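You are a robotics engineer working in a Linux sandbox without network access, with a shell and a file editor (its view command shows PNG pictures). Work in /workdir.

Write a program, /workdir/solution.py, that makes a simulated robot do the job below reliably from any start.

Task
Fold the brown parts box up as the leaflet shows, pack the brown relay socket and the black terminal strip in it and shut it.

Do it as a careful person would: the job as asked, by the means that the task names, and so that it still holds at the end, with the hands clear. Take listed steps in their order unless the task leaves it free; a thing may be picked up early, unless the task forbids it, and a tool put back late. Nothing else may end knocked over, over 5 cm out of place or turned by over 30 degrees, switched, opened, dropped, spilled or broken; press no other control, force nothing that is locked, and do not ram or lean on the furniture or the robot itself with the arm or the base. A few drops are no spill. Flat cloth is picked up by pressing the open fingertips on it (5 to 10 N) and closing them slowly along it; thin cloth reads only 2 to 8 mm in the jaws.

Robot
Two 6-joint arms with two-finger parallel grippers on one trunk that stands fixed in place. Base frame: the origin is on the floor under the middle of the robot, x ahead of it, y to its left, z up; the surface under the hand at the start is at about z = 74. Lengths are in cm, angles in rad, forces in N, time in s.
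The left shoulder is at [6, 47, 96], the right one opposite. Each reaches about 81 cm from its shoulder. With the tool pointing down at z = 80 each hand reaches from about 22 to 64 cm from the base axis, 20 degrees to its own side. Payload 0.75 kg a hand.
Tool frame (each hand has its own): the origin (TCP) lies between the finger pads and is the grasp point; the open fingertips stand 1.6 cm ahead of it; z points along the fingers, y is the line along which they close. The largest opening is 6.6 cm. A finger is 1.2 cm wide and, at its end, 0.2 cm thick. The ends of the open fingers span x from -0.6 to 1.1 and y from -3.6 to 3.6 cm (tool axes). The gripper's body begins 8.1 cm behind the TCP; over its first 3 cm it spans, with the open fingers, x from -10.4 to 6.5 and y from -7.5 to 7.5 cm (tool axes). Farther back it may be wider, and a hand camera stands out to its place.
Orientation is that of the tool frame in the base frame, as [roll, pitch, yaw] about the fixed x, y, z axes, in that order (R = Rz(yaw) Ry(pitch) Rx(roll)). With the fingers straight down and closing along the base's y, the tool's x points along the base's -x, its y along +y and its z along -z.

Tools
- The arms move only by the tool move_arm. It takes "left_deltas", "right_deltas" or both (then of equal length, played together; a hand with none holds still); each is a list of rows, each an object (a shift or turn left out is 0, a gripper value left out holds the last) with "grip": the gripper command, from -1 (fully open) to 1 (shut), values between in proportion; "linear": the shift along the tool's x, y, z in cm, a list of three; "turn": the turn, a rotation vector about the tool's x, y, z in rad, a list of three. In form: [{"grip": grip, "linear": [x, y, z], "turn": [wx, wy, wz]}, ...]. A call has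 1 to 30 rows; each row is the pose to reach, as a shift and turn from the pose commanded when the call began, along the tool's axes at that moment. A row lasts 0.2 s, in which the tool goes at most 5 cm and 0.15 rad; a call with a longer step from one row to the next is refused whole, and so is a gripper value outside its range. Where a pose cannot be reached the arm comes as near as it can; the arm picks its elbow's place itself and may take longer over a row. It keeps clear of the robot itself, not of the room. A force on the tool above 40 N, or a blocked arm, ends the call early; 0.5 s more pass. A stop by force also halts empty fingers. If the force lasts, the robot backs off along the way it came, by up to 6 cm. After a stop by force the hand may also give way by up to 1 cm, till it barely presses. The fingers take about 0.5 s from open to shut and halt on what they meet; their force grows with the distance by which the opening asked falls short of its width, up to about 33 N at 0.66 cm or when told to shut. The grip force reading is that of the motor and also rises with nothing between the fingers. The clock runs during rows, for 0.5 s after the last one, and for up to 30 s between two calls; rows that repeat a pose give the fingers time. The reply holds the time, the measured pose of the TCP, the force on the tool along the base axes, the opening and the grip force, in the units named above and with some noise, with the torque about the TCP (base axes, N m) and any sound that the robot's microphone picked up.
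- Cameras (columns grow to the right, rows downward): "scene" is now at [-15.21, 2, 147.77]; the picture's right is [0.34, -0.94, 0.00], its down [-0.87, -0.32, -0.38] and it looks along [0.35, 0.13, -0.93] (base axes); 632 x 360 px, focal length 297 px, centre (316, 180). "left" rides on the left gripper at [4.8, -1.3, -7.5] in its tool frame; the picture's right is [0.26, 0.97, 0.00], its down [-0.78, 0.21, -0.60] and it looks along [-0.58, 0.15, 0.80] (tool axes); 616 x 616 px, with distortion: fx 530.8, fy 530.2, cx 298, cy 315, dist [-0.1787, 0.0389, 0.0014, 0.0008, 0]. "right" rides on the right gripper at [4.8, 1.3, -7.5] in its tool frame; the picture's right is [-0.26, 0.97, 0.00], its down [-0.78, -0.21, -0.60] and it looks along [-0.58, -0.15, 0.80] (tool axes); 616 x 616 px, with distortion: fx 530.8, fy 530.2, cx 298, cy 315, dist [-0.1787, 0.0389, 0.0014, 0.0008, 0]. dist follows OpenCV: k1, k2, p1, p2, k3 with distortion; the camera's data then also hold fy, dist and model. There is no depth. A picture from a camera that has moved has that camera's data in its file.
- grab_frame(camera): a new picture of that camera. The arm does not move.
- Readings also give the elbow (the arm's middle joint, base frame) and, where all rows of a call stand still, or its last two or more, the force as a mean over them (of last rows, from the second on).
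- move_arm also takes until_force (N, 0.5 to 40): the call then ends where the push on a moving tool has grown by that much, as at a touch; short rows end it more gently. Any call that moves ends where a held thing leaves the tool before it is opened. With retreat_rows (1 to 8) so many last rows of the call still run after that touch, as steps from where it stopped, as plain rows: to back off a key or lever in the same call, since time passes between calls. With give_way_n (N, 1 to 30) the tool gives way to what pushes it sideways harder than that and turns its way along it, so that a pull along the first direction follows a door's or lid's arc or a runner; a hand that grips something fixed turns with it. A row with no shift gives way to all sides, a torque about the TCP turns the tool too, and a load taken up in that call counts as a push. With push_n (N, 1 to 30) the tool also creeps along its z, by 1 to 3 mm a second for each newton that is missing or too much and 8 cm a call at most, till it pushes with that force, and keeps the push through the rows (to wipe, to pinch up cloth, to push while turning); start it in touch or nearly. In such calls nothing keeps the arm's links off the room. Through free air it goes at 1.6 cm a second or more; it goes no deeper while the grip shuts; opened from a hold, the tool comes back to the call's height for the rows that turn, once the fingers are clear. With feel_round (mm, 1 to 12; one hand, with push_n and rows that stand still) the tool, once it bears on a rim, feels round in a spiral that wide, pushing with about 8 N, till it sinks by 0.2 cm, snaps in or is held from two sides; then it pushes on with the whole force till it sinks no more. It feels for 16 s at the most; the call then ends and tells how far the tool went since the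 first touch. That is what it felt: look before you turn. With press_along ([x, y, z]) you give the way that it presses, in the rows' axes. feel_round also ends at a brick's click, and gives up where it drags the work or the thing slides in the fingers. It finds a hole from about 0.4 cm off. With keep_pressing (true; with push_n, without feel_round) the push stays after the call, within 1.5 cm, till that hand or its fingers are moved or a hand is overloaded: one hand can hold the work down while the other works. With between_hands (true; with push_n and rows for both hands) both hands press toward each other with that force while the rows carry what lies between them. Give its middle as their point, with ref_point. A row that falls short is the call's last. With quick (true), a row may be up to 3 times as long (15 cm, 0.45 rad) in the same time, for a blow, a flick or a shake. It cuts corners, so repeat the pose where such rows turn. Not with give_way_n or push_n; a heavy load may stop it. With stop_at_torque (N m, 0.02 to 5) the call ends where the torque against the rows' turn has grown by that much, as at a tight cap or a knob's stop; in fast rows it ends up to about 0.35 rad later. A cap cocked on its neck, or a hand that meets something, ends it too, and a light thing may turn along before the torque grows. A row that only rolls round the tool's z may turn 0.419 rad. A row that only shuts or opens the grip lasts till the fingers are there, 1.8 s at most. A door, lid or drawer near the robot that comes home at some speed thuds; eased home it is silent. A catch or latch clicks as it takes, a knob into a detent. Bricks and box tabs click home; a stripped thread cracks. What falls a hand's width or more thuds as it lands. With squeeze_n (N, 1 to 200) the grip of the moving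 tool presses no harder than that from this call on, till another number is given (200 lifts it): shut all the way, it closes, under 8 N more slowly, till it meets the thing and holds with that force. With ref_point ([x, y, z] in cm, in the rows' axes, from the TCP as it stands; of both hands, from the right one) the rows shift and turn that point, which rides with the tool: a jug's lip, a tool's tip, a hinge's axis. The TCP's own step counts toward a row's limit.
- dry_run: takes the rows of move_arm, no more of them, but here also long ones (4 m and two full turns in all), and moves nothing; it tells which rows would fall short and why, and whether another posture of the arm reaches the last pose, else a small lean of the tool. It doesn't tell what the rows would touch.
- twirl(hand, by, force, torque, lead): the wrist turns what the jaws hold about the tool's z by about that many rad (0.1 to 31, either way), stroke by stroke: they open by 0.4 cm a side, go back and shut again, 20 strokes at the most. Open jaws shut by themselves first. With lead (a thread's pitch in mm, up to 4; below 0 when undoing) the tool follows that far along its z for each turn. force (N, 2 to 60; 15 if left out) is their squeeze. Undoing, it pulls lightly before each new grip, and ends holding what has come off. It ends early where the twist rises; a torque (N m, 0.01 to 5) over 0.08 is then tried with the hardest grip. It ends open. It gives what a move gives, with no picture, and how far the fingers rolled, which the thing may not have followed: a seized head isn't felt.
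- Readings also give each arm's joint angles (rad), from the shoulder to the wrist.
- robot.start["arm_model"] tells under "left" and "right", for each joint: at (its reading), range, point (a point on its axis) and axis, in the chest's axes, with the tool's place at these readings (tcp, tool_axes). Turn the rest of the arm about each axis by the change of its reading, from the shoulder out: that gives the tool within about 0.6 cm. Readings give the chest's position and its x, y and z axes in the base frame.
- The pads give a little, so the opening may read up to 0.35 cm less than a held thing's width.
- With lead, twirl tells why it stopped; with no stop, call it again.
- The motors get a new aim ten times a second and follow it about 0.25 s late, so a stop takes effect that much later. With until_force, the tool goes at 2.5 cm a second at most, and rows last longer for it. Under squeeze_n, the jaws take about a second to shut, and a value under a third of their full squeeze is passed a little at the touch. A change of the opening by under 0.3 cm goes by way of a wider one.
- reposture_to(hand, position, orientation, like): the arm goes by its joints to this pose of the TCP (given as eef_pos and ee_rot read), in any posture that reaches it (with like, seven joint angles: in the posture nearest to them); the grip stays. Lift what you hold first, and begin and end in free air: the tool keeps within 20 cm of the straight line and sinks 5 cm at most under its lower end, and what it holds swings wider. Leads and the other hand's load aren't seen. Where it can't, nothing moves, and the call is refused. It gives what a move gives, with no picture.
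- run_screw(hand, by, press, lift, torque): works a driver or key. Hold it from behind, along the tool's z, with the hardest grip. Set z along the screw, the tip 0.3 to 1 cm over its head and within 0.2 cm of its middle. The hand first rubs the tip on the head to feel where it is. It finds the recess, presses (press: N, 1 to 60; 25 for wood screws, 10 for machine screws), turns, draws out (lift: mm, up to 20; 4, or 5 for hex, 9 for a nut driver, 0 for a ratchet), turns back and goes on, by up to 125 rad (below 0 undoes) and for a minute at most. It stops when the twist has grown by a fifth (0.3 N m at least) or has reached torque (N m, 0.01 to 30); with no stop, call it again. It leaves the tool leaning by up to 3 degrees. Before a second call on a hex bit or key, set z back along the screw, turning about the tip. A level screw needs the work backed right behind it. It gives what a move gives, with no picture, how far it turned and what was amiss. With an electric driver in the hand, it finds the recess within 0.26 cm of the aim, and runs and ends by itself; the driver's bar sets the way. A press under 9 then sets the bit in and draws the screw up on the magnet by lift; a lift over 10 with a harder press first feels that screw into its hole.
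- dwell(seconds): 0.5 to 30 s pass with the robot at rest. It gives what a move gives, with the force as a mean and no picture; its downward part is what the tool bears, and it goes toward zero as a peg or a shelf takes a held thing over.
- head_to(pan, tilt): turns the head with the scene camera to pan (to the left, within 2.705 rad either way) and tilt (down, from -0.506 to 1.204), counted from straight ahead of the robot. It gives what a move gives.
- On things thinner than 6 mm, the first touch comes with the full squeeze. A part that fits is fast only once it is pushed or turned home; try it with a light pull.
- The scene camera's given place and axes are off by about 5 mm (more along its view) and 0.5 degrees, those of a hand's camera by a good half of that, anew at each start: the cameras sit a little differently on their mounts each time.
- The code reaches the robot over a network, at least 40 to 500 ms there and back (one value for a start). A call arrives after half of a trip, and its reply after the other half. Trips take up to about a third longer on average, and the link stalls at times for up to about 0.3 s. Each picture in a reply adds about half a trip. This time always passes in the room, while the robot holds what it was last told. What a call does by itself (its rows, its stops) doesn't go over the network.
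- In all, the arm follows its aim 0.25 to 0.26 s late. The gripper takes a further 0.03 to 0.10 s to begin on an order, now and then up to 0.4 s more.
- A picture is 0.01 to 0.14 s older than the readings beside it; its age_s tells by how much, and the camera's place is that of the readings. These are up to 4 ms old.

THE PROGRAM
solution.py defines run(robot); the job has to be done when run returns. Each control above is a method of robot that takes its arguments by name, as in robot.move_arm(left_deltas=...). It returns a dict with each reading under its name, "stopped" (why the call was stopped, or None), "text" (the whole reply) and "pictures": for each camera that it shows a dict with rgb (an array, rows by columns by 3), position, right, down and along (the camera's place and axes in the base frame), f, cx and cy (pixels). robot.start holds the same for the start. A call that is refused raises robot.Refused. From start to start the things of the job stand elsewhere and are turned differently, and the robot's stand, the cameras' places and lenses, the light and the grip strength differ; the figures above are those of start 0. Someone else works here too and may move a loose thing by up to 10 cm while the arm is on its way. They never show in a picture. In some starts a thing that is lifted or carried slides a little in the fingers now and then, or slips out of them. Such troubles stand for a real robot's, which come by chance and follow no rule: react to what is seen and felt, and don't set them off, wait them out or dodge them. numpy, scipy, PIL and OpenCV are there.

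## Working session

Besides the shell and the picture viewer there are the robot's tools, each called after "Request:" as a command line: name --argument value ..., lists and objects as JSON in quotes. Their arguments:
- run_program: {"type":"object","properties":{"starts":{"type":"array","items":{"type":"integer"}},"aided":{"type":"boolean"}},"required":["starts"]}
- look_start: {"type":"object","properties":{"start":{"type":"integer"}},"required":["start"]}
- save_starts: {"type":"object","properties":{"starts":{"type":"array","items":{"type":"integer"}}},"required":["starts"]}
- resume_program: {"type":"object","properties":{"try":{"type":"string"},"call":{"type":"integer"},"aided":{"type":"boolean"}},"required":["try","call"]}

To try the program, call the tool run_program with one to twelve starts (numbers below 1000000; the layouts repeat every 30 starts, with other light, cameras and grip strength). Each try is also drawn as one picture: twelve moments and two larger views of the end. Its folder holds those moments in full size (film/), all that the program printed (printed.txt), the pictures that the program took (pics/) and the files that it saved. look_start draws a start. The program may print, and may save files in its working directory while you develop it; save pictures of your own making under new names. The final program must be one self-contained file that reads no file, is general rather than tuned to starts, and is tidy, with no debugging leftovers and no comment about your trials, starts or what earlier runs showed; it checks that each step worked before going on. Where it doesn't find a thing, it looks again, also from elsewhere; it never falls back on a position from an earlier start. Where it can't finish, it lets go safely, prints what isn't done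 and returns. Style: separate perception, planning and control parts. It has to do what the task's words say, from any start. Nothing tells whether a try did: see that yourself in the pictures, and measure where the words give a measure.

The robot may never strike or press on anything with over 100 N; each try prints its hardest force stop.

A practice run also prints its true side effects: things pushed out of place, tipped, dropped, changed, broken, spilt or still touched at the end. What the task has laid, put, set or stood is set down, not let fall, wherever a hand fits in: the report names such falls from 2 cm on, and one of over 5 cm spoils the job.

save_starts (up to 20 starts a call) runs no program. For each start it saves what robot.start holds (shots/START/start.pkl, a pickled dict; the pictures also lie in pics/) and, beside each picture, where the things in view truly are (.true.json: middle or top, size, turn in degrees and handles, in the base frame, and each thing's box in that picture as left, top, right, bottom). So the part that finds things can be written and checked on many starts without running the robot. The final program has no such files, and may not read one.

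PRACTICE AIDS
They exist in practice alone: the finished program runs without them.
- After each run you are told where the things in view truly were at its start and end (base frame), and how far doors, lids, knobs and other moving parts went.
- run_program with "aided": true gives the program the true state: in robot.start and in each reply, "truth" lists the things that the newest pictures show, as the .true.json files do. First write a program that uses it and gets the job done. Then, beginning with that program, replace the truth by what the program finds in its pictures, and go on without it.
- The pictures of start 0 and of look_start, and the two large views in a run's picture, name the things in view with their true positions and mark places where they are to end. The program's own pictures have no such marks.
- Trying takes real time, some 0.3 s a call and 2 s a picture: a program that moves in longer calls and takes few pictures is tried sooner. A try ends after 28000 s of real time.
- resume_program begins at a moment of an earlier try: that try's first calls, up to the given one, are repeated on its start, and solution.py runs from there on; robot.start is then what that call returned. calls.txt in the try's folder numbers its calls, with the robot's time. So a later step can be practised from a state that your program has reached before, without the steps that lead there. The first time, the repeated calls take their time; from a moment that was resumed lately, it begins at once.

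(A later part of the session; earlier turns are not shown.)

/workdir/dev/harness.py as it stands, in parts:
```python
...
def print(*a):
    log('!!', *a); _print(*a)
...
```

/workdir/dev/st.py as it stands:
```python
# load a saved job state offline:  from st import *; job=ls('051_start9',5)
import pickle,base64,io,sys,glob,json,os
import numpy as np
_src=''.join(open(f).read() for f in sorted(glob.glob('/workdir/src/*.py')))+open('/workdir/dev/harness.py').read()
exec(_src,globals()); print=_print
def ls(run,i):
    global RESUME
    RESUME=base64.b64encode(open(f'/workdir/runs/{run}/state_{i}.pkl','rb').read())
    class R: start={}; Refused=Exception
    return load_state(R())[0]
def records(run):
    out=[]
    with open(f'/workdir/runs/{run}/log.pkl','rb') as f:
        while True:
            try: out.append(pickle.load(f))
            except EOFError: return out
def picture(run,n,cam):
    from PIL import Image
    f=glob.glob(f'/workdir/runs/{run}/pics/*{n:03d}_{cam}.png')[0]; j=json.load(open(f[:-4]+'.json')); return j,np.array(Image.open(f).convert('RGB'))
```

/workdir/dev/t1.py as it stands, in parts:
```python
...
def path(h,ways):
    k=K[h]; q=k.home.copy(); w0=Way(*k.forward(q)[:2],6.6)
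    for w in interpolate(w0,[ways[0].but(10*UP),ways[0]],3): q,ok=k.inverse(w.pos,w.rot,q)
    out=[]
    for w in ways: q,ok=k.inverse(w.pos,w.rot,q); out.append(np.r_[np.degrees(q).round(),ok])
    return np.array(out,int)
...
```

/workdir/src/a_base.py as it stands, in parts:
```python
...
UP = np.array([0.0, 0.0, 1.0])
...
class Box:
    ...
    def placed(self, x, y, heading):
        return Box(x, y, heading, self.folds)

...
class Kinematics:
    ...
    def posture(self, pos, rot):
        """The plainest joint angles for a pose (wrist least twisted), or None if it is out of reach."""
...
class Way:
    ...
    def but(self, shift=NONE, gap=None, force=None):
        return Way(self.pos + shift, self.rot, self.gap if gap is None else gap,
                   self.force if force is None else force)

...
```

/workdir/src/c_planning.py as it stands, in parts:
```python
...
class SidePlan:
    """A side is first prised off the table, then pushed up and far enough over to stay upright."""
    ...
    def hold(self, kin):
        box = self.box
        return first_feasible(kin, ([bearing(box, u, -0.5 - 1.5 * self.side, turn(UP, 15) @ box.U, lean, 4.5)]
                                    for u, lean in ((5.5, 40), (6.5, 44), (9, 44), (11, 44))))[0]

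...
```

Request:
run_program --starts '[24,9,6,4,17,29]' --aided true

```text
start 24: the program ran to its end; ended at 687 s after 349 calls; force stops 0; side effects: none; picture: runs/052_start24/film.png
truly, at the start (base frame, cm): brown parts box middle [39.2, -4.7, 74.1], turned -178.0 degrees; brown relay socket middle [46.5, 21.1, 75.9], turned 173.0 degrees; brown parts box inside top [39.2, -4.9, 74.3], turned -178.0 degrees; black terminal strip middle [49.0, 31.2, 75.9], turned -112.0 degrees; brown parts box inner wall middle [38.6, 11.8, 74.1], turned to -0.0 degrees (shut 90.0, open 0.0); brown parts box wall top middle [38.7, 8.8, 74.1], turned to -0.0 degrees (shut 90.0, open 0.0); order board middle [47.7, 26.5, 74.5], turned 168.0 degrees; brown parts box front wall middle [38.9, 5.7, 74.1], turned to -0.0 degrees (shut 90.0, open 0.0); brown parts box right side middle [27.3, -5.1, 74.1], turned to -0.0 degrees (shut 90.0, open 0.0); brown parts box back wall middle [39.6, -15.1, 74.1], turned to -0.0 degrees (shut 90.0, open 0.0); brown parts box right front ear middle [27.0, 5.1, 74.1], turned to -0.0 degrees (shut 90.0, open 0.0); brown parts box right back ear middle [27.7, -15.4, 74.1], turned to 0.0 degrees (shut 90.0, open 0.0); brown parts box left front ear middle [50.8, 6.0, 74.1], turned to -0.0 degrees (shut 90.0, open 0.0); brown parts box left side middle [51.2, -4.3, 74.1], turned to -0.0 degrees (shut 90.0, open 0.0); brown parts box left back ear middle [51.5, -14.5, 74.1], turned to 0.0 degrees (shut 90.0, open 0.0); brown parts box lid middle [40.0, -25.0, 74.1], turned to 0.0 degrees (shut 90.0, open 0.0)
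truly, at the end (base frame, cm): black terminal strip middle [37.7, -8.9, 75.2], turned 179.0 degrees; order board middle [48.1, 26.4, 74.5], turned 168.0 degrees; brown parts box lid middle [34.5, -9.6, 79.4], turned to 94.5 degrees (shut 90.0, open 0.0); brown parts box right side middle [25.4, -8.8, 76.9], turned to 89.7 degrees (shut 90.0, open 0.0)
truly, parts that move: brown parts box inner wall turns from 90 (shut) to 0 (open) degrees: -0 at the start, -0 to 110.1 on the way, 86.5 at the end; brown parts box wall top turns from 90 (shut) to 0 (open) degrees: -0 at the start, -0.2 to 97.9 on the way, 92.8 at the end; brown parts box front wall turns from 90 (shut) to 0 (open) degrees: -0 at the start, -0.5 to 90.8 on the way, 89.5 at the end; brown parts box right side turns from 90 (shut) to 0 (open) degrees: -0 at the start, -0 to 157.5 on the way, 89.7 at the end; brown parts box back wall turns from 90 (shut) to 0 (open) degrees: -0 at the start, -1.6 to 90.5 on the way, 87.8 at the end; brown parts box right front ear turns from 90 (shut) to 0 (open) degrees: -0 at the start, -67.4 to 149.5 on the way, 89.6 at the end; brown parts box right back ear turns from 90 (shut) to 0 (open) degrees: 0 at the start, -61.8 to 149.7 on the way, 89.5 at the end; brown parts box left front ear turns from 90 (shut) to 0 (open) degrees: -0 at the start, -68.9 to 154.1 on the way, 89.6 at the end
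DONE

start 9: the program ran to its end; ended at 866 s after 412 calls; force stops 3, the hardest at 47 N; side effects: none; picture: runs/052_start9/film.png
truly, at the start (base frame, cm): brown parts box middle [39.1, -10.1, 74.1], turned -178.0 degrees; brown relay socket middle [35.8, 28.0, 75.9], turned 42.0 degrees; brown parts box inside top [39.2, -10.2, 74.3], turned -178.0 degrees; black terminal strip middle [41.9, 19.5, 75.9], turned 117.0 degrees; brown parts box right side middle [27.2, -10.5, 74.1], turned to -0.0 degrees (shut 90.0, open 0.0); order board middle [39.2, 23.6, 74.5], turned 37.0 degrees; brown parts box inner wall middle [38.5, 6.5, 74.1], turned to -0.0 degrees (shut 90.0, open 0.0); brown parts box right front ear middle [26.9, -0.3, 74.1], turned to -0.0 degrees (shut 90.0, open 0.0); brown parts box wall top middle [38.6, 3.4, 74.1], turned to -0.0 degrees (shut 90.0, open 0.0); brown parts box right back ear middle [27.6, -20.8, 74.1], turned to 0.0 degrees (shut 90.0, open 0.0); brown parts box front wall middle [38.7, 0.4, 74.1], turned to -0.0 degrees (shut 90.0, open 0.0); brown parts box back wall middle [39.5, -20.5, 74.1], turned to -0.0 degrees (shut 90.0, open 0.0); brown parts box left front ear middle [50.6, 0.6, 74.1], turned to -0.0 degrees (shut 90.0, open 0.0); brown parts box left side middle [51.1, -9.6, 74.1], turned to -0.0 degrees (shut 90.0, open 0.0); brown parts box right lid wing middle [29.1, -31.1, 74.1], turned to 0.0 degrees (shut 90.0, open 0.0); brown parts box lid middle [39.9, -30.4, 74.1], turned to 0.0 degrees (shut 90.0, open 0.0)
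truly, at the end (base frame, cm): brown parts box middle [36.0, -8.1, 74.2], turned -174.0 degrees; brown relay socket middle [39.3, -7.7, 75.2], turned 7.0 degrees; brown parts box inside top [36.0, -8.3, 74.3], turned -174.0 degrees; black terminal strip middle [32.5, -8.4, 75.2], turned 96.0 degrees; brown parts box lid flap middle [37.4, -21.3, 93.8], turned to 52.3 degrees (shut 90.0, open 0.0); brown parts box right lid wing middle [28.5, -20.2, 85.9], turned to 87.4 degrees (shut 90.0, open 0.0); brown parts box lid middle [37.4, -21.1, 85.1], turned to 30.9 degrees (shut 90.0, open 0.0); order board middle [39.3, 23.7, 74.5], turned 38.0 degrees; brown parts box left lid wing middle [46.2, -18.2, 85.9], turned to 80.2 degrees (shut 90.0, open 0.0); brown parts box right back ear middle [30.6, -16.3, 76.9], turned to 86.8 degrees (shut 90.0, open 0.0); brown parts box back wall middle [37.0, -17.7, 76.1], turned to 46.2 degrees (shut 90.0, open 0.0); brown parts box left back ear middle [43.0, -14.9, 76.9], turned to 87.5 degrees (shut 90.0, open 0.0); folded blue t-shirt middle [40.1, 79.9, 76.9], turned -179.0 degrees; brown parts box right side middle [26.9, -9.2, 76.9], turned to 89.9 degrees (shut 90.0, open 0.0)
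truly, parts that move: brown parts box right side turns from 90 (shut) to 0 (open) degrees: -0 at the start, -0 to 157.8 on the way, 89.9 at the end; brown parts box inner wall turns from 90 (shut) to 0 (open) degrees: -0 at the start, -0 to 109 on the way, 84.3 at the end; brown parts box right front ear turns from 90 (shut) to 0 (open) degrees: -0 at the start, -68.1 to 149 on the way, 89.6 at the end; brown parts box wall top turns from 90 (shut) to 0 (open) degrees: -0 at the start, -0.2 to 97.8 on the way, 94.9 at the end; brown parts box right back ear turns from 90 (shut) to 0 (open) degrees: 0 at the start, -63.7 to 151.6 on the way, 86.8 at the end; brown parts box front wall turns from 90 (shut) to 0 (open) degrees: -0 at the start, -1 to 91 on the way, 89.5 at the end; brown parts box back wall turns from 90 (shut) to 0 (open) degrees: -0 at the start, -0.2 to 91.2 on the way, 46.2 at the end; brown parts box left front ear turns from 90 (shut) to 0 (open) degrees: -0 at the start, -70.9 to 154.2 on the way, 89.6 at the end
raising a side: it has sprung flat again
shutting the lid: a move ended early: stopped in row 1 (right hand): the force on the tool passed its limit at 47 N (the readings are from after the stop); the commanded pose is now the measured one
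shutting the lid: a move ended early: stopped in row 1 (right hand): the force on the tool passed its limit at 44 N (the readings are from after the stop); the commanded pose is now the measured one
shutting the lid: a move ended early: stopped in row 1 (right hand): the force on the tool passed its limit at 40 N (the readings are from after the stop); the commanded pose is now the measured one
Not done from 14 shutting the lid

start 6: the program ran to its end; ended at 513 s after 291 calls; force stops 0; side effects: none; picture: runs/052_start6/film.png
truly, at the start (base frame, cm): brown parts box middle [43.2, -24.5, 74.1], turned -165.0 degrees; brown relay socket middle [39.6, 6.3, 75.9], turned 136.0 degrees; brown parts box inside top [43.3, -24.6, 74.3], turned -165.0 degrees; black terminal strip middle [47.7, 12.9, 75.9], turned -149.0 degrees; order board middle [43.8, 9.9, 74.5], turned 131.0 degrees; brown parts box right side middle [31.7, -27.6, 74.1], turned to -0.0 degrees (shut 90.0, open 0.0); brown parts box right front ear middle [29.1, -17.7, 74.1], turned to -0.0 degrees (shut 90.0, open 0.0); brown parts box right back ear middle [34.4, -37.5, 74.1], turned to 0.0 degrees (shut 90.0, open 0.0); brown parts box front wall middle [40.5, -14.4, 74.1], turned to -0.0 degrees (shut 90.0, open 0.0); brown parts box back wall middle [46.0, -34.5, 74.1], turned to -0.0 degrees (shut 90.0, open 0.0); brown parts box wall top middle [39.7, -11.4, 74.1], turned to -0.0 degrees (shut 90.0, open 0.0); brown parts box inner wall middle [38.9, -8.5, 74.1], turned to -0.0 degrees (shut 90.0, open 0.0); brown parts box right lid wing middle [38.2, -47.2, 74.1], turned to 0.0 degrees (shut 90.0, open 0.0); brown parts box left side middle [54.7, -21.3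, 74.1], turned to -0.0 degrees (shut 90.0, open 0.0); brown parts box left front ear middle [52.0, -11.4, 74.1], turned to -0.0 degrees (shut 90.0, open 0.0); brown parts box lid middle [48.6, -44.1, 74.1], turned to 0.0 degrees (shut 90.0, open 0.0)
truly, at the end (base frame, cm): brown parts box middle [31.6, -22.6, 74.2], turned -179.0 degrees; brown relay socket middle [39.6, 6.3, 75.9], turned 136.0 degrees; brown parts box inside top [31.6, -22.7, 74.3], turned -179.0 degrees; black terminal strip middle [47.7, 12.9, 75.9], turned -149.0 degrees; brown parts box right lid wing middle [21.3, -43.5, 74.2], turned to 1.4 degrees (shut 90.0, open 0.0); brown parts box lid middle [32.1, -42.9, 74.2], turned to 0.0 degrees (shut 90.0, open 0.0); brown parts box lid flap middle [32.3, -52.3, 74.2], turned to 0.4 degrees (shut 90.0, open 0.0); brown parts box right back ear middle [25.6, -30.2, 76.9], turned to 85.9 degrees (shut 90.0, open 0.0); brown parts box back wall middle [31.8, -33.0, 74.2], turned to -0.0 degrees (shut 90.0, open 0.0); brown parts box left back ear middle [37.9, -30.0, 76.8], turned to 85.7 degrees (shut 90.0, open 0.0); brown parts box left lid wing middle [42.9, -43.0, 74.2], turned to 0.4 degrees (shut 90.0, open 0.0); brown parts box right side middle [22.4, -22.8, 76.9], turned to 90.3 degrees (shut 90.0, open 0.0); brown parts box left side middle [40.6, -22.3, 76.9], turned to 91.9 degrees (shut 90.0, open 0.0); folded blue t-shirt middle [45.1, 69.9, 76.9], turned -179.0 degrees; brown parts box right front ear middle [25.2, -15.2, 76.9], turned to 86.7 degrees (shut 90.0, open 0.0); folded blue t-shirt middle [45.6, 69.3, 74.9], turned 179.0 degrees
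truly, parts that move: brown parts box right side turns from 90 (shut) to 0 (open) degrees: -0 at the start, -0 to 158.9 on the way, 90.3 at the end; brown parts box right front ear turns from 90 (shut) to 0 (open) degrees: -0 at the start, -66.7 to 149.1 on the way, 86.7 at the end; brown parts box right back ear turns from 90 (shut) to 0 (open) degrees: 0 at the start, -62.9 to 153.3 on the way, 85.9 at the end; brown parts box front wall turns from 90 (shut) to 0 (open) degrees: -0 at the start, -1.3 to 5.6 on the way, 0.4 at the end; brown parts box back wall turns from 90 (shut) to 0 (open) degrees: -0 at the start, -1.2 to 2.7 on the way, -0 at the end; brown parts box wall top turns from 90 (shut) to 0 (open) degrees: -0 at the start, -0.1 to 2.4 on the way, 1.2 at the end; brown parts box inner wall turns from 90 (shut) to 0 (open) degrees: -0 at the start, -0 to 2 on the way, 1.2 at the end; brown parts box right lid wing turns from 90 (shut) to 0 (open) degrees: 0 at the start, 0 to 1.4 on the way, 1.4 at the end
raising the front wall: the left hand cannot reach
raising the front wall: the left hand cannot reach
raising the front wall: the left hand cannot reach
raising the front wall: the left hand cannot reach
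Not done from 6 raising the front wall

start 4: the program ran to its end; ended at 540 s after 302 calls; force stops 4, the hardest at 40 N; side effects: none; picture: runs/052_start4/film.png
truly, at the start (base frame, cm): brown parts box middle [31.4, -14.9, 74.1], turned 161.0 degrees; brown relay socket middle [31.9, 19.6, 75.9], turned 52.0 degrees; brown parts box inside top [31.3, -15.1, 74.3], turned 161.0 degrees; black terminal strip middle [39.4, 12.2, 75.9], turned 127.0 degrees; brown parts box left side middle [42.7, -18.8, 74.1], turned to -0.0 degrees (shut 90.0, open 0.0); brown parts box left back ear middle [39.3, -28.5, 74.1], turned to 0.0 degrees (shut 90.0, open 0.0); brown parts box back wall middle [28.0, -24.8, 74.1], turned to -0.0 degrees (shut 90.0, open 0.0); box leaflet middle [61.9, -18.3, 87.3], turned -91.0 degrees; brown parts box left front ear middle [46.0, -9.2, 74.1], turned to -0.0 degrees (shut 90.0, open 0.0); brown parts box left lid wing middle [34.8, -38.0, 74.1], turned to 0.0 degrees (shut 90.0, open 0.0); brown parts box lid middle [24.7, -34.1, 74.1], turned to -0.0 degrees (shut 90.0, open 0.0); brown parts box front wall middle [34.8, -5.1, 74.1], turned to -0.0 degrees (shut 90.0, open 0.0); order board middle [35.9, 15.8, 74.5], turned 47.0 degrees; brown parts box right side middle [20.2, -11.0, 74.1], turned to -0.0 degrees (shut 90.0, open 0.0); brown parts box right front ear middle [23.5, -1.3, 74.1], turned to -0.0 degrees (shut 90.0, open 0.0); brown parts box wall top middle [35.9, -2.1, 74.1], turned to -0.0 degrees (shut 90.0, open 0.0)
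truly, at the end (base frame, cm): brown parts box middle [31.6, -18.8, 74.2], turned 179.0 degrees; brown relay socket middle [31.9, 19.6, 75.9], turned 52.0 degrees; brown parts box inside top [31.6, -19.0, 74.3], turned 179.0 degrees; black terminal strip middle [39.4, 12.2, 75.9], turned 127.0 degrees; brown parts box lid flap middle [31.2, -48.6, 74.2], turned to 0.4 degrees (shut 90.0, open 0.0); brown parts box right lid wing middle [20.6, -39.4, 74.2], turned to 1.3 degrees (shut 90.0, open 0.0); brown parts box lid middle [31.4, -39.2, 74.1], turned to 0.2 degrees (shut 90.0, open 0.0); brown parts box right back ear middle [25.0, -26.4, 77.2], turned to 84.4 degrees (shut 90.0, open 0.0); brown parts box left lid wing middle [42.1, -39.6, 74.2], turned to 0.2 degrees (shut 90.0, open 0.0); brown parts box back wall middle [31.5, -29.3, 74.2], turned to -0.3 degrees (shut 90.0, open 0.0); brown parts box left back ear middle [37.6, -26.4, 76.8], turned to 86.6 degrees (shut 90.0, open 0.0); brown parts box right side middle [22.2, -18.7, 76.9], turned to 85.1 degrees (shut 90.0, open 0.0); brown parts box left side middle [40.7, -18.9, 76.9], turned to 91.9 degrees (shut 90.0, open 0.0); order board middle [35.9, 15.8, 74.5], turned 47.0 degrees; folded blue t-shirt middle [40.2, 74.9, 76.9], turned -179.0 degrees; brown parts box right front ear middle [25.2, -11.2, 77.1], turned to 86.1 degrees (shut 90.0, open 0.0)
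truly, parts that move: brown parts box left side turns from 90 (shut) to 0 (open) degrees: -0 at the start, -0 to 159 on the way, 91.9 at the end; brown parts box left back ear turns from 90 (shut) to 0 (open) degrees: 0 at the start, -67.3 to 154.6 on the way, 86.6 at the end; brown parts box back wall turns from 90 (shut) to 0 (open) degrees: -0 at the start, -1.3 to 3 on the way, -0.3 at the end; brown parts box left front ear turns from 90 (shut) to 0 (open) degrees: -0 at the start, -72.1 to 153.4 on the way, 89.9 at the end; brown parts box left lid wing turns from 90 (shut) to 0 (open) degrees: 0 at the start, 0 to 0.3 on the way, 0.2 at the end; brown parts box lid turns from 90 (shut) to 0 (open) degrees: -0 at the start, -0.2 to 0.3 on the way, 0.2 at the end; brown parts box front wall turns from 90 (shut) to 0 (open) degrees: -0 at the start, -0.8 to 0.5 on the way, 0 at the end; brown parts box right side turns from 90 (shut) to 0 (open) degrees: -0 at the start, -0 to 157.8 on the way, 85.1 at the end
raising the front wall: a move ended early: stopped in row 3 (left hand): the force on the tool passed its limit at 40 N (the readings are from after the stop); the commanded pose is now the measured one
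raising the front wall: a move ended early: stopped in row 3 (left hand): the force on the tool passed its limit at 40 N (the readings are from after the stop); the commanded pose is now the measured one
raising the front wall: a move ended early: stopped in row 3 (left hand): the force on the tool passed its limit at 40 N (the readings are from after the stop); the commanded pose is now the measured one
raising the front wall: a move ended early: stopped in row 3 (left hand): the force on the tool passed its limit at 40 N (the readings are from after the stop); the commanded pose is now the measured one
Not done from 6 raising the front wall

start 17: the program ran to its end; ended at 710 s after 342 calls; force stops 0; side effects: none; picture: runs/052_start17/film.png
truly, at the start (base frame, cm): brown parts box middle [35.2, -3.7, 74.1], turned 157.0 degrees; brown relay socket middle [42.6, 35.9, 75.9], turned -13.0 degrees; brown parts box inside top [35.1, -3.8, 74.3], turned 157.0 degrees; black terminal strip middle [39.2, 26.1, 75.9], turned 62.0 degrees; order board middle [41.0, 30.7, 74.5], turned -18.0 degrees; brown parts box back wall middle [31.1, -13.3, 74.1], turned to -0.0 degrees (shut 90.0, open 0.0); brown parts box right back ear middle [20.2, -8.4, 74.1], turned to 0.0 degrees (shut 90.0, open 0.0); brown parts box right side middle [24.2, 1.0, 74.1], turned to -0.0 degrees (shut 90.0, open 0.0); brown parts box lid middle [27.2, -22.4, 74.1], turned to -0.0 degrees (shut 90.0, open 0.0); brown parts box left back ear middle [42.1, -17.8, 74.1], turned to 0.0 degrees (shut 90.0, open 0.0); brown parts box front wall middle [39.3, 5.9, 74.1], turned to -0.0 degrees (shut 90.0, open 0.0); brown parts box inner wall middle [41.7,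 11.5, 74.1], turned to -0.0 degrees (shut 90.0, open 0.0); brown parts box left side middle [46.2, -8.4, 74.1], turned to -0.0 degrees (shut 90.0, open 0.0); brown parts box right front ear middle [28.3, 10.4, 74.1], turned to -0.0 degrees (shut 90.0, open 0.0); brown parts box wall top middle [40.5, 8.8, 74.1], turned to -0.0 degrees (shut 90.0, open 0.0); brown parts box left lid wing middle [37.0, -26.9, 74.1], turned to 0.0 degrees (shut 90.0, open 0.0)
truly, at the end (base frame, cm): brown relay socket middle [38.9, -9.0, 75.2], turned -90.0 degrees; order board middle [40.8, 29.4, 74.5], turned -18.0 degrees; brown parts box lid middle [35.8, -10.1, 79.3], turned to 94.8 degrees (shut 90.0, open 0.0); brown parts box right side middle [26.6, -9.2, 76.9], turned to 89.9 degrees (shut 90.0, open 0.0)
truly, parts that move: brown parts box back wall turns from 90 (shut) to 0 (open) degrees: -0 at the start, -1.7 to 90.5 on the way, 87.9 at the end; brown parts box right back ear turns from 90 (shut) to 0 (open) degrees: 0 at the start, -65.7 to 152.2 on the way, 89.5 at the end; brown parts box right side turns from 90 (shut) to 0 (open) degrees: -0 at the start, -0 to 157.8 on the way, 89.9 at the end; brown parts box lid turns from 90 (shut) to 0 (open) degrees: -0 at the start, -0.5 to 94.8 on the way, 94.8 at the end; brown parts box left back ear turns from 90 (shut) to 0 (open) degrees: 0 at the start, -66.9 to 153.4 on the way, 89.5 at the end; brown parts box front wall turns from 90 (shut) to 0 (open) degrees: -0 at the start, -2 to 90.6 on the way, 89.5 at the end; brown parts box inner wall turns from 90 (shut) to 0 (open) degrees: -0 at the start, -0 to 109.7 on the way, 85.5 at the end; brown parts box left side turns from 90 (shut) to 0 (open) degrees: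 -0 at the start, -0 to 159.6 on the way, 90.3 at the end
packing a part: the part is not in the jaws
DONE

start 29: the program ran to its end; ended at 575 s after 328 calls; force stops 0; side effects: none; picture: runs/052_start29/film.png
truly, at the start (base frame, cm): brown parts box middle [34.0, -24.5, 74.1], turned -172.0 degrees; brown relay socket middle [32.4, 18.5, 75.9], turned 37.0 degrees; brown parts box inside top [34.0, -24.7, 74.3], turned -172.0 degrees; black terminal strip middle [37.7, 9.5, 75.9], turned 112.0 degrees; order board middle [35.3, 13.8, 74.5], turned 32.0 degrees; brown parts box inner wall middle [31.7, -8.1, 74.1], turned to -0.0 degrees (shut 90.0, open 0.0); brown parts box wall top middle [32.1, -11.1, 74.1], turned to -0.0 degrees (shut 90.0, open 0.0); brown parts box front wall middle [32.5, -14.2, 74.1], turned to -0.0 degrees (shut 90.0, open 0.0); brown parts box left front ear middle [44.3, -12.7, 74.1], turned to -0.0 degrees (shut 90.0, open 0.0); brown parts box back wall middle [35.4, -34.8, 74.1], turned to -0.0 degrees (shut 90.0, open 0.0); brown parts box right side middle [22.2, -26.1, 74.1], turned to -0.0 degrees (shut 90.0, open 0.0); brown parts box right back ear middle [23.6, -36.3, 74.1], turned to 0.0 degrees (shut 90.0, open 0.0); brown parts box left side middle [45.8, -22.8, 74.1], turned to -0.0 degrees (shut 90.0, open 0.0); brown parts box right front ear middle [20.8, -16.0, 74.1], turned to -0.0 degrees (shut 90.0, open 0.0); brown parts box left back ear middle [47.2, -33.0, 74.1], turned to 0.0 degrees (shut 90.0, open 0.0); brown parts box lid middle [36.8, -44.6, 74.1], turned to 0.0 degrees (shut 90.0, open 0.0)
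truly, at the end (base frame, cm): brown parts box middle [31.7, -21.7, 74.1], turned -179.0 degrees; brown relay socket middle [32.4, 18.5, 75.9], turned 37.0 degrees; brown parts box inside top [31.7, -21.9, 74.3], turned -179.0 degrees; black terminal strip middle [37.7, 9.5, 75.9], turned 112.0 degrees; brown parts box right lid wing middle [21.3, -42.6, 74.2], turned to 1.4 degrees (shut 90.0, open 0.0); brown parts box lid middle [32.1, -42.0, 74.2], turned to -0.2 degrees (shut 90.0, open 0.0); brown parts box lid flap middle [32.3, -51.4, 74.2], turned to 0.1 degrees (shut 90.0, open 0.0); brown parts box right back ear middle [25.5, -29.4, 77.0], turned to 84.0 degrees (shut 90.0, open 0.0); brown parts box back wall middle [31.9, -32.1, 74.2], turned to 0.1 degrees (shut 90.0, open 0.0); brown parts box left lid wing middle [42.9, -42.1, 74.2], turned to 0.1 degrees (shut 90.0, open 0.0); brown parts box left back ear middle [38.0, -29.1, 76.8], turned to 86.3 degrees (shut 90.0, open 0.0); brown parts box right side middle [22.4, -21.9, 76.9], turned to 87.3 degrees (shut 90.0, open 0.0); folded blue t-shirt middle [40.2, 69.9, 76.9], turned -179.0 degrees; brown parts box left side middle [40.7, -21.5, 76.9], turned to 91.5 degrees (shut 90.0, open 0.0); folded blue t-shirt middle [40.6, 69.3, 74.9], turned 179.0 degrees; brown parts box right front ear middle [25.2, -14.5, 77.0], turned to 89.1 degrees (shut 90.0, open 0.0)
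truly, parts that move: brown parts box inner wall turns from 90 (shut) to 0 (open) degrees: -0 at the start, -0 to 2.6 on the way, 1.1 at the end; brown parts box wall top turns from 90 (shut) to 0 (open) degrees: -0 at the start, -0.2 to 3.1 on the way, 1 at the end; brown parts box front wall turns from 90 (shut) to 0 (open) degrees: -0 at the start, -1.8 to 6.7 on the way, 0.1 at the end; brown parts box left front ear turns from 90 (shut) to 0 (open) degrees: -0 at the start, -74.1 to 154.7 on the way, 89.3 at the end; brown parts box back wall turns from 90 (shut) to 0 (open) degrees: -0 at the start, -0.9 to 2.8 on the way, 0.1 at the end; brown parts box right side turns from 90 (shut) to 0 (open) degrees: -0 at the start, -0 to 158.3 on the way, 87.3 at the end; brown parts box right back ear turns from 90 (shut) to 0 (open) degrees: 0 at the start, -34.8 to 150.8 on the way, 84 at the end; brown parts box left side turns from 90 (shut) to 0 (open) degrees: -0 at the start, -0 to 159.6 on the way, 91.5 at the end
raising a side: it has sprung flat again
raising a side: the left hand cannot reach
raising the front wall: the left hand cannot reach
raising the front wall: the left hand cannot reach
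raising the front wall: the left hand cannot reach
raising the front wall: the left hand cannot reach
Not done from 6 raising the front wall
```

View /workdir/runs/052_start17/film.png

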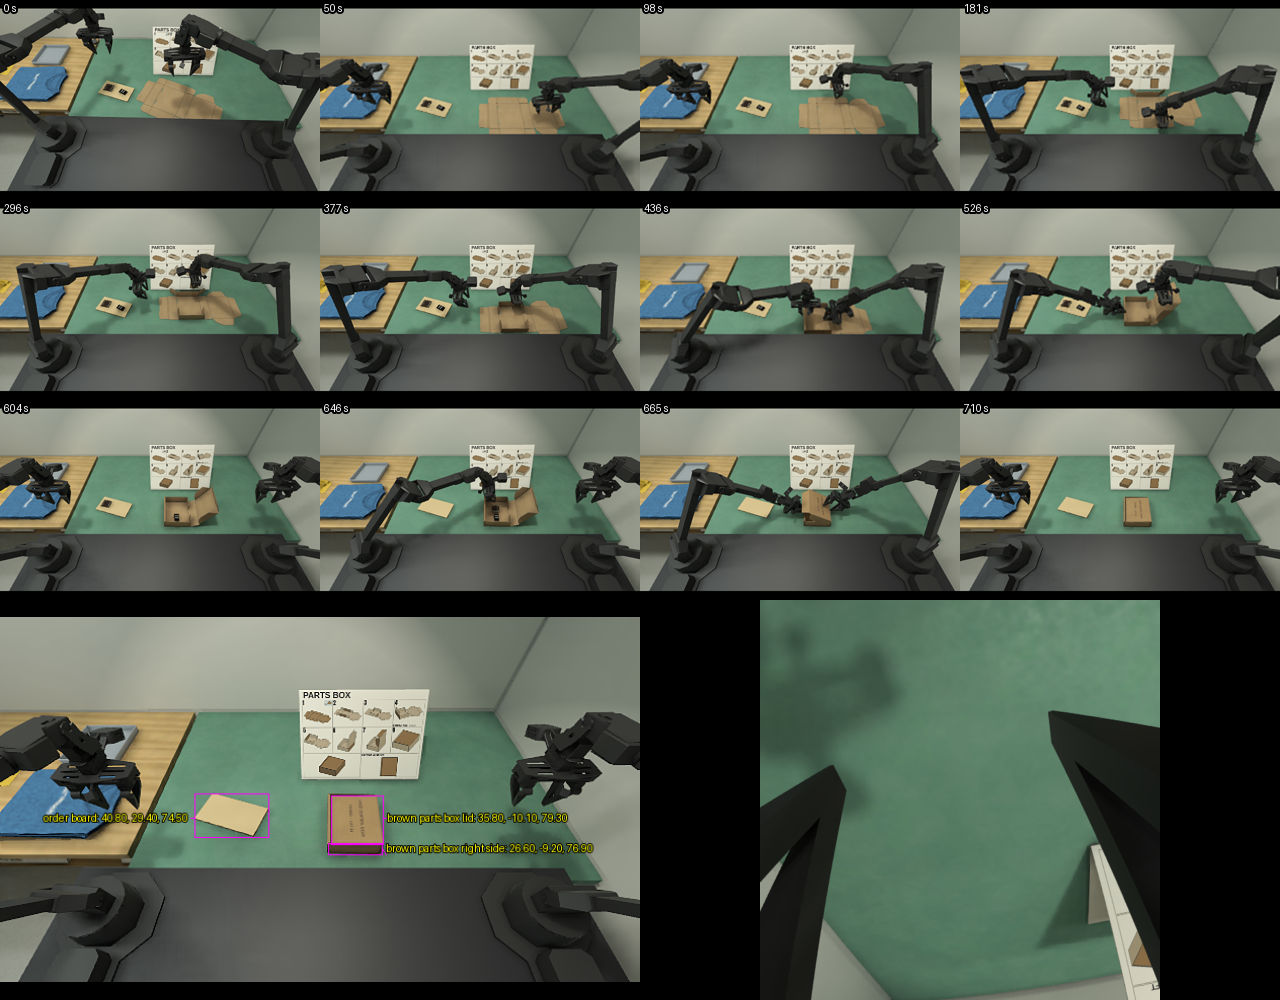

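```bash
cd /workdir && cp -r src old/src8a; sed -n '/== 7/,$p' runs/052_start9/log.txt | grep -v "confirm<take\|bring<" | cut -c1-150 | head -48; grep -h "parts#\|!! pack" runs/052_start{17,24}/log.txt | cut -c1-150
```

```text
== 7 rolling the inner wall over call 234 t482
#240 t496 confirm<roll_inner+l (30.8-0.23,-9.6+0.04,91-0.1) fr34+1
  >>[248] close_wall<roll_inner heard: click, click
#257 t534 roll_inner+l (31.0-0.20,-9.7+0.09,90+0.1) fr90+0 to81+9
== 8 raising the back wall call 257 t534
#265 t547 raise_back (35.8-0.19,-9.9+0.04,90-0.6) in98-8
#272 t560 confirm<hold_wall (36.0-0.10,-9.7+0.06,90+0.8) 
#279 t584 raise_back (36.1-0.25,-9.7+0.11,90-0.1) ba0+48 li31-1
== 9 folding a wing call 279 t584
#285 t612 fold_wing (35.9-0.16,-9.7+0.01,89+0.1) ba0+38 li27-1 fl-12+5 wN88-3
== 10 folding a wing call 285 t612
#291 t638 fold_wing (35.7-0.22,-9.8-0.02,88-0.6) ba0+37 li25-2 fl-13+6 wF88-1
== 11 folding the flap call 291 t638
#297 t655 fold_flap (35.7-0.22,-9.9+0.18,88-0.9) ba0+31 li30-4 fl53+13
== 12 packing a part call 297 t655
#300 t662 loose_parts<pack (35.6-0.16,-9.8-0.01,88-0.7) fl53+13
  parts#301 scene rel[-0.1 -0. ]h-1z75s[5.  3.3] ter[0.  0.5]h0z75s[3.6 1.9]
  parts#303 left ?[37. 12. 74.] rel[-0.3 -0.8]h17z75s[4.8 4.8] ter[-0.1  0.2]h-0z75s[4.9 3. ]
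== 13 packing a part call 313 t685
#315 t689 loose_parts<pack (35.6-0.16,-9.8-0.02,88-0.7) fl53+13
  parts#316 scene ter[-0.4  0. ]h0z75s[3.2 1.9] rel[-0.2  0.1]h-2z75s[4.9 3.3]
  parts#318 left ?[32. 20. 75.] rel[-0.3  0.2]h-0z75s[5.1 4.7]
== 14 shutting the lid call 330 t715
#331 t715 shut (35.7-0.18,-9.8+0.06,87+0.1) ba30+1 li30-2 fl53+13
#333 t720 confirm<hold_wall (35.7-0.18,-9.8+0.07,87+0.1) fl53+13
  >>[341] shut stopped in row 1 (right hand): the force on the tool passed its limit at 47 N (the readings are from after the stop); the commanded pos
!! shutting the lid: a move ended early: stopped in row 1 (right hand): the force on the tool passed its limit at 47 N (the readings are from after th
#351 t753 review (36.1-0.15,-8.0+0.07,94-0.7) ba46+0 li31-0 fl53+2
#352 t753 shut (36.1-0.13,-8.0+0.08,94-0.7) ba46-1 li31+1 fl53+0
#364 t776 confirm<hold_wall (35.6-0.15,-9.9+0.02,90-0.5) 
  >>[371] shut stopped in row 1 (right hand): the force on the tool passed its limit at 44 N (the readings are from after the stop); the commanded pos
!! shutting the lid: a move ended early: stopped in row 1 (right hand): the force on the tool passed its limit at 44 N (the readings are from after th
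#381 t808 review (35.9-0.08,-8.2+0.05,96-0.1) ba47-2 li31+3 fl52-1
#382 t808 shut (35.9-0.10,-8.2+0.04,96-0.2) ba47-1 li31+2 fl52+0
#391 t828 confirm<hold_wall (35.7-0.13,-9.9-0.02,90+0.0) 
  >>[398] shut stopped in row 1 (right hand): the force on the tool passed its limit at 40 N (the readings are from after the stop); the commanded pos
!! shutting the lid: a move ended early: stopped in row 1 (right hand): the force on the tool passed its limit at 40 N (the readings are from after th
#408 t859 review (36.0-0.20,-8.1-0.04,96-0.1) ba46+2 li31-2 fl52+2
!! Not done from 14 shutting the lid
  parts#267 scene ter[ 0.6 -0.5]h-0z75s[2.9 2.1] rel[ 0.4 -0.4]h-0z75s[4.6 3.2]
  parts#269 left ?[35. 17. 74.] ter[ 0.2 -0.4]h0z75s[4.8 3.1]
  parts#286 scene ter[-0.8 -0.6]h-1z75s[3.  2.3] rel[ 0.4 -0.4]h3z75s[4.6 3.2]
  parts#288 left ?[41. 27. 75.] rel[ 0.3 -0.5]h-0z75s[5.2 4.7] ?[47. 43. 74.]
!! packing a part: the part is not in the jaws
  parts#302 scene ter[-1.  -0.6]h-1z75s[3.1 2.1] rel[ 0.2 -0.6]h6z75s[4.8 3.3]
  parts#304 left ?[37. 20. 75.] rel[ 0.2 -0.4]h0z75s[5.2 4.6]
  parts#285 scene rel[ 0.4 -0.1]h8z75s[4.7 2.9] ter[0.4 0.5]h-2z75s[3.5 3.4]
  parts#287 left ?[42. 13. 74.] rel[ 0.8 -0.1]h-0z75s[5.3 4.6]
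  parts#304 scene rel[0.1 0. ]h5z75s[5.  3.4] ter[0.6 0.6]h-0z75s[3.6 3. ]
  parts#306 left ?[48. 24. 75.] ter[ 0.6 -0.1]h-0z75s[4.9 3.3] ?[55. 39. 74.]
```

```bash
cd /workdir && m(){ awk -v a=$2 -v b=$3 '$1>=a&&$1<=b' runs/$1/moves.txt | cut -c1-135; }; m 052_start9 334 343; echo; m 052_start17 287 297; echo; sed -n '/== 6/,$p' runs/052_start4/log.txt | head -6 | cut -c1-120; grep -n "raise_front" runs/052_start4/moves.txt | sed -n '5,10p' | cut -c1-140; echo; sed -n '/== 6/,$p' runs/052_start6/log.txt | head -5| cut -c1-120; grep "raise_front" runs/052_start6/moves.txt | sed -n '5,11p' | cut -c1-140; grep -B4 -A2 "side: the left" runs/052_start29/log.txt | cut -c1-140; grep -h "'side'" runs/052_start{4,6,29}/log.txt
```

```text
334 hold_wall<shut l tip[32.7 -3.  80.6] e[-0.12  0.04 -0.01] r[0.2 0.  0.1] F[-1.3, 4.2, 2.0] g0.01 f25.7
335 hold_wall<shut l tip[32.8 -3.  79.8] e[-0.08  0.   -0.08] r[ 0.6 -0.6 -0.6] F[0.7, -1.0, 15.8] g0.01 f25.9
336 shut r tip[ 34.6 -24.9  80.5] e[-0.1   0.04 -0.14] r[0.  0.  0.3] F[-1.6, -0.3, 1.9] g0.56 f0.1
337 shut r tip[ 35.2 -16.5  80.8] e[ 0.05 -0.05 -0.01] r[ 0.1 -0.1  0.2] F[-1.6, -4.0, -0.8] g6.17 f0.0
338 shut r tip[ 36.4 -16.2  81.1] e[ 1.08 -0.96  0.95] r[ 1.  -0.8 -1.6] F[-6.1, -14.8, 12.2] g6.49 f0.1
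339 shut r tip[ 36.8 -15.9  81.1] e[ 1.46 -0.71  0.95] r[ 0.6 -1.4 -1.8] F[-7.8, -24.8, 25.0] g6.5 f0.4
340 shut r tip[ 36.8 -15.9  81.1] e[ 1.45 -0.62  0.9 ] r[ 0.7 -1.1 -2.1] F[-0.4, -26.4, 30.2] g6.53 f1.0

287 examine<pack l tip[39.9 34.4 85.6] e[-0.27  0.18 -0.16] r[0.  0.1 0. ] F[-5.4, 1.0, 0.1] g6.61 f0.1
289 pack l tip[42.8 35.5 77.8] e[-0.09  0.11 -0.11] r[0.  0.2 0.3] F[1.9, -0.2, 1.4] g6.61 f0.1
290 pack l tip[42.9 35.4 77.9] e[ 0.02 -0.02 -0.1 ] r[-0.2 -0.2 -0.4] F[-1.5, 0.7, -2.7] g6.61 f0.1
291 pack l tip[43.  35.4 75.4] e[ 0.09 -0.04 -0.01] r[-0.3 -0.2 -0.2] F[-1.3, -0.3, 2.4] g6.61 f0.2
292 pack l tip[43.  35.6 75.4] e[ 0.14  0.17 -0.06] r[-0.1 -0.1  0.1] F[-1.3, 1.4, 3.4] g0.0 f17.6
293 pack l tip[43.1 35.5 75.4] e[ 0.22  0.05 -0.03] r[-0.1 -0.4  0.2] F[0.4, 0.6, 2.9] g6.61 f0.1
294 withdraw r tip[ 25.5 -47.2  98.2] e[-0.21 -0.16 -0.23] r[0.1 0.1 0.1] F[0.3, 0.0, 0.1] g6.62 f0.0
295 withdraw r tip[ 25.5 -47.2  98.2] e[-0.21 -0.16 -0.23] r[0.1 0.1 0.1] F[0.1, 0.4, -1.0] g6.62 f0.1
296 withdraw l tip[43.1 35.5 75.4] e[ 0.22  0.05 -0.04] r[-0.  -0.5 -0.1] F[0.3, 0.8, 5.3] g6.61 f0.0
297 back_off<withdraw l tip[35.4 37.6 87.9] e[-0.17  0.03 -0.13] r[-0.1  0.1  0.1] F[3.8, -0.2, -0.7] g6.61 f0.0

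== 6 raising the front wall call 203 t392
#207 t404 confirm<take (33.8+0.15,-18.5-0.10,89+0.1) 
#211 t408 raise_front (31.7+0.15,-18.8-0.14,90-0.2) 
  >>[217] raise_front stopped in row 3 (left hand): the force on the tool passed its limit at 40 N (the readings are fro
!! raising the front wall: a move ended early: stopped in row 3 (left hand): the force on the tool passed its limit at 4
#227 t432 review (31.5+0.06,-18.9-0.08,90-0.4) fr0+1
153:209 take<raise_front r tip[ 42.9 -20.8  77.2] e[-0.02 -0.05 -0.2 ] r[-0.  -0.  -0.1] F[1.3, 0.8, 5.9] g0.2 f30.8
154:210 take<raise_front r tip[ 41.  -21.   77.3] e[ 0.   -0.01 -0.07] r[-0.2  0.1  0.1] F[2.8, 2.7, -2.1] g0.2 f31.3
155:212 raise_front l tip[32.  -0.7 76.8] e[0.09 0.15 0.24] r[-0.  -0.2  0.1] F[-4.5, 11.5, 10.6] g6.58 f0.0
156:213 raise_front l tip[32.2 -0.8 76.8] e[0.22 0.   0.26] r[-0.4 -0.1  0.4] F[-5.0, 10.4, 11.4] g6.57 f0.0
157:214 raise_front l tip[32.1 -0.9 76.8] e[ 0.23 -0.02  0.25] r[-0.4 -0.1  0.1] F[-5.5, 15.0, 17.0] g6.57 f0.1
158:215 raise_front l tip[32.2 -0.8 76.8] e[ 0.28 -0.02  0.23] r[-0.2  0.2  0.5] F[-2.9, 11.2, 17.1] g6.53 f0.0

== 6 raising the front wall call 203 t377
#207 t387 confirm<take (33.9+0.30,-21.9-0.04,90-0.1) 
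#211 t391 raise_front (31.8+0.42,-22.5-0.03,90-0.1) 
!! raising the front wall: the left hand cannot reach
#222 t412 review (31.6+0.25,-22.5-0.00,91+0.4) fr0+2
209 take<raise_front r tip[ 43.  -24.1  77.4] e[-0.21 -0.12 -0.01] r[-0.2  0.1 -0. ] F[1.1, 0.2, 7.3] g0.16 f32.7
210 take<raise_front r tip[ 41.  -24.6  77.5] e[ 0.02 -0.08  0.09] r[-0.2  0.1 -0.2] F[3.6, 1.7, -1.4] g0.16 f32.7
212 raise_front l tip[32.2 -4.4 76.7] e[-0.03  0.05  0.18] r[ 0.3 -0.3  0.1] F[-2.7, 4.2, 3.2] g6.58 f0.4
213 raise_front r tip[ 40.  -24.6  80.3] e[-0.07 -0.08 -0.06] r[-0.2  0.5 -0.2] F[3.8, 1.9, -0.8] g0.17 f32.8
214 raise_front l tip[32.2 -7.4 76.8] e[-0.03  0.14 -0.19] r[ 0.3 -0.  -0.1] F[-2.9, 4.9, 2.3] g6.6 f0.6
215 raise_front r tip[ 40.9 -24.5  77.4] e[-0.09  0.02  0.05] r[ 0.1 -0.2  0.4] F[-3.7, -1.9, 2.5] g0.17 f33.4
215 raise_front l tip[32.2 -7.5 76.9] e[-0.02  0.06 -0.13] r[ 0.2 -0.  -0.1] F[-2.1, 2.7, 1.4] g6.6 f0.3
#125 t207 confirm<take (34.0-0.06,-18.9-0.26,88-0.2) 
#130 t214 bring<raise_side (40.2+0.03,-18.6-0.23,89-0.6) 
#133 t216 confirm<prise+r (40.2+0.02,-18.6-0.21,89-0.5) 
#147 t239 confirm<raise_side+r (41.3-0.04,-18.7-0.28,87-0.4) sN12-1
!! raising a side: the left hand cannot reach
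#155 t257 review (41.2+0.03,-18.6-0.30,87-0.4) sN12-2 eNf0+4 eNb0+4
#157 t261 confirm<take (41.2+0.04,-18.6-0.31,87-0.4) 
   {'side': {-1: (34.5, -19.0), 1: (40.3, -19.0)}, 'front': (32.0, -19.0), 'roll': (31.0, -10.0), 'lid': (35.5, -10.0)}
   {'side': {-1: (34.5, -22.0), 1: (40.3, -22.0)}, 'front': (32.0, -22.5), 'roll': (31.0, -12.5), 'lid': (35.5, -12.5)}
   {'side': {-1: (34.5, -19.0), 1: (40.3, -19.0)}, 'front': (32.0, -22.5), 'roll': (31.0, -10.0), 'lid': (35.5, -10.0)}
```

```bash
cd /workdir && cat > tmp/q2.py <<'E'
import sys; sys.path.insert(0,'/workdir/dev')
from st import *
for run in ('052_start9','052_start17','052_start24'):
    print(run,[(r['n'],round(r['true'][3]['wing',1]),round(r['true'][3]['wing',-1])) for r in records(run) if r['kind']=='look' and r['true'][3]['wing',-1]>10][:14])
for r in records('052_start17'):
    if r['kind']=='look' and r['n']>280: print(r['n'],r['cam'],[(k[6:9],np.round(r['T'][k]['centre'],1).tolist(),r['T'][k]['yaw']) for k in ('brown relay socket','order board')])
job=ls('052_start29',3); k=job.left.kin
box=job.box.placed(41.26,-18.98,86.6); w=SidePlan(box,1).hold(k)
for x in (w,w.but(8*UP)): print(x.pos,k.posture(x.pos,x.rot),np.linalg.norm(x.pos-20*x.rot[:,2]-k.shoulder))
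E
python3 tmp/q2.py; ls runs/052_start9/film; awk '$1>=144&&$1<=149' runs/052_start29/moves.txt | cut -c1-110
```

```text
052_start9 [(291, 88, 88), (297, 88, 88), (300, 88, 88), (301, 88, 88), (303, 88, 88), (315, 88, 88), (316, 88, 88), (318, 88, 88), (331, 88, 88), (333, 88, 88), (351, 88, 83), (352, 88, 83), (354, 88, 83), (362, 88, 83)]
052_start17 [(257, 87, 86), (263, 87, 86), (266, 87, 86), (267, 87, 86), (269, 87, 86), (285, 87, 86), (286, 87, 86), (288, 87, 86), (299, 87, 86), (301, 87, 86), (302, 87, 86), (304, 87, 86), (316, 87, 86), (318, 87, 86)]
052_start24 [(275, 89, 88), (281, 89, 88), (284, 88, 88), (285, 88, 88), (287, 88, 88), (303, 88, 88), (304, 88, 88), (306, 88, 88), (322, 88, 88), (324, 88, 88), (332, 88, 88), (349, 88, 88)]
285 scene [('rel', [42.6, 35.9, 75.9], -13.0), ('boa', [41.0, 30.6, 74.5], -18.0)]
286 scene [('rel', [42.6, 35.9, 75.9], -13.0), ('boa', [41.0, 30.6, 74.5], -18.0)]
288 left [('rel', [42.6, 35.9, 75.9], -13.0), ('boa', [41.0, 30.6, 74.5], -18.0)]
299 scene [('rel', [41.5, 28.2, 75.9], -14.0), ('boa', [40.8, 29.8, 74.5], -18.0)]
301 scene [('rel', [41.5, 28.2, 75.9], -14.0), ('boa', [40.8, 29.8, 74.5], -18.0)]
302 scene [('rel', [41.5, 28.2, 75.9], -14.0), ('boa', [40.8, 29.8, 74.5], -18.0)]
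304 left [('rel', [41.5, 28.2, 75.9], -14.0), ('boa', [40.8, 29.8, 74.5], -18.0)]
316 scene [('rel', [39.2, -9.3, 75.2], -90.0), ('boa', [40.8, 29.8, 74.5], -18.0)]
318 scene [('rel', [39.2, -9.3, 75.2], -90.0), ('boa', [40.8, 29.8, 74.5], -18.0)]
325 scene [('rel', [39.2, -9.3, 75.2], -90.0), ('boa', [40.8, 29.8, 74.5], -18.0)]
342 scene [('rel', [38.9, -9.0, 75.2], -90.0), ('boa', [40.8, 29.4, 74.5], -18.0)]
[ 43.42 -12.8   75.89] [ 0.92  1.22  0.68  0.48  0.66 -0.74] 58.86446083359321
[ 43.42 -12.8   83.89] [ 0.92  1.08  0.69  0.42  0.78 -0.66] 58.75739895342449
00_0s.png
01_74s.png
02_151s.png
03_301s.png
04_381s.png
05_477s.png
06_612s.png
07_663s.png
08_720s.png
09_771s.png
10_817s.png
11_866s.png
144 prise<raise_side r tip[ 28.8 -22.5  79.1] e[-0.07 -0.01 -0.06] r[-0.2  0.1  0.1] F[-1.0, -1.4, -2.3] g6.6 
145 raise_side r tip[ 27.6 -22.6  80.8] e[ 0.04 -0.12  0.12] r[-0.1  0.3  0. ] F[2.2, 1.0, -1.4] g6.6 f0.1
148 hold<fold_over l tip[ 43.4 -13.6  75.2] e[-0.22 -0.02 -0.09] r[ 0.2  0.  -0.3] F[-5.7, 7.0, 2.1] g4.47 f0.
148 hold<fold_over l tip[ 43.4 -13.6  75.2] e[-0.22 -0.02 -0.09] r[ 0.2  0.  -0.3] F[-5.7, 7.0, 2.1] g4.47 f0.
149 withdraw r tip[ 27.5 -22.7  80.8] e[-0.05 -0.22  0.1 ] r[-0.1  0.2 -0.1] F[2.2, 1.3, -0.8] g6.6 f0.1
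```

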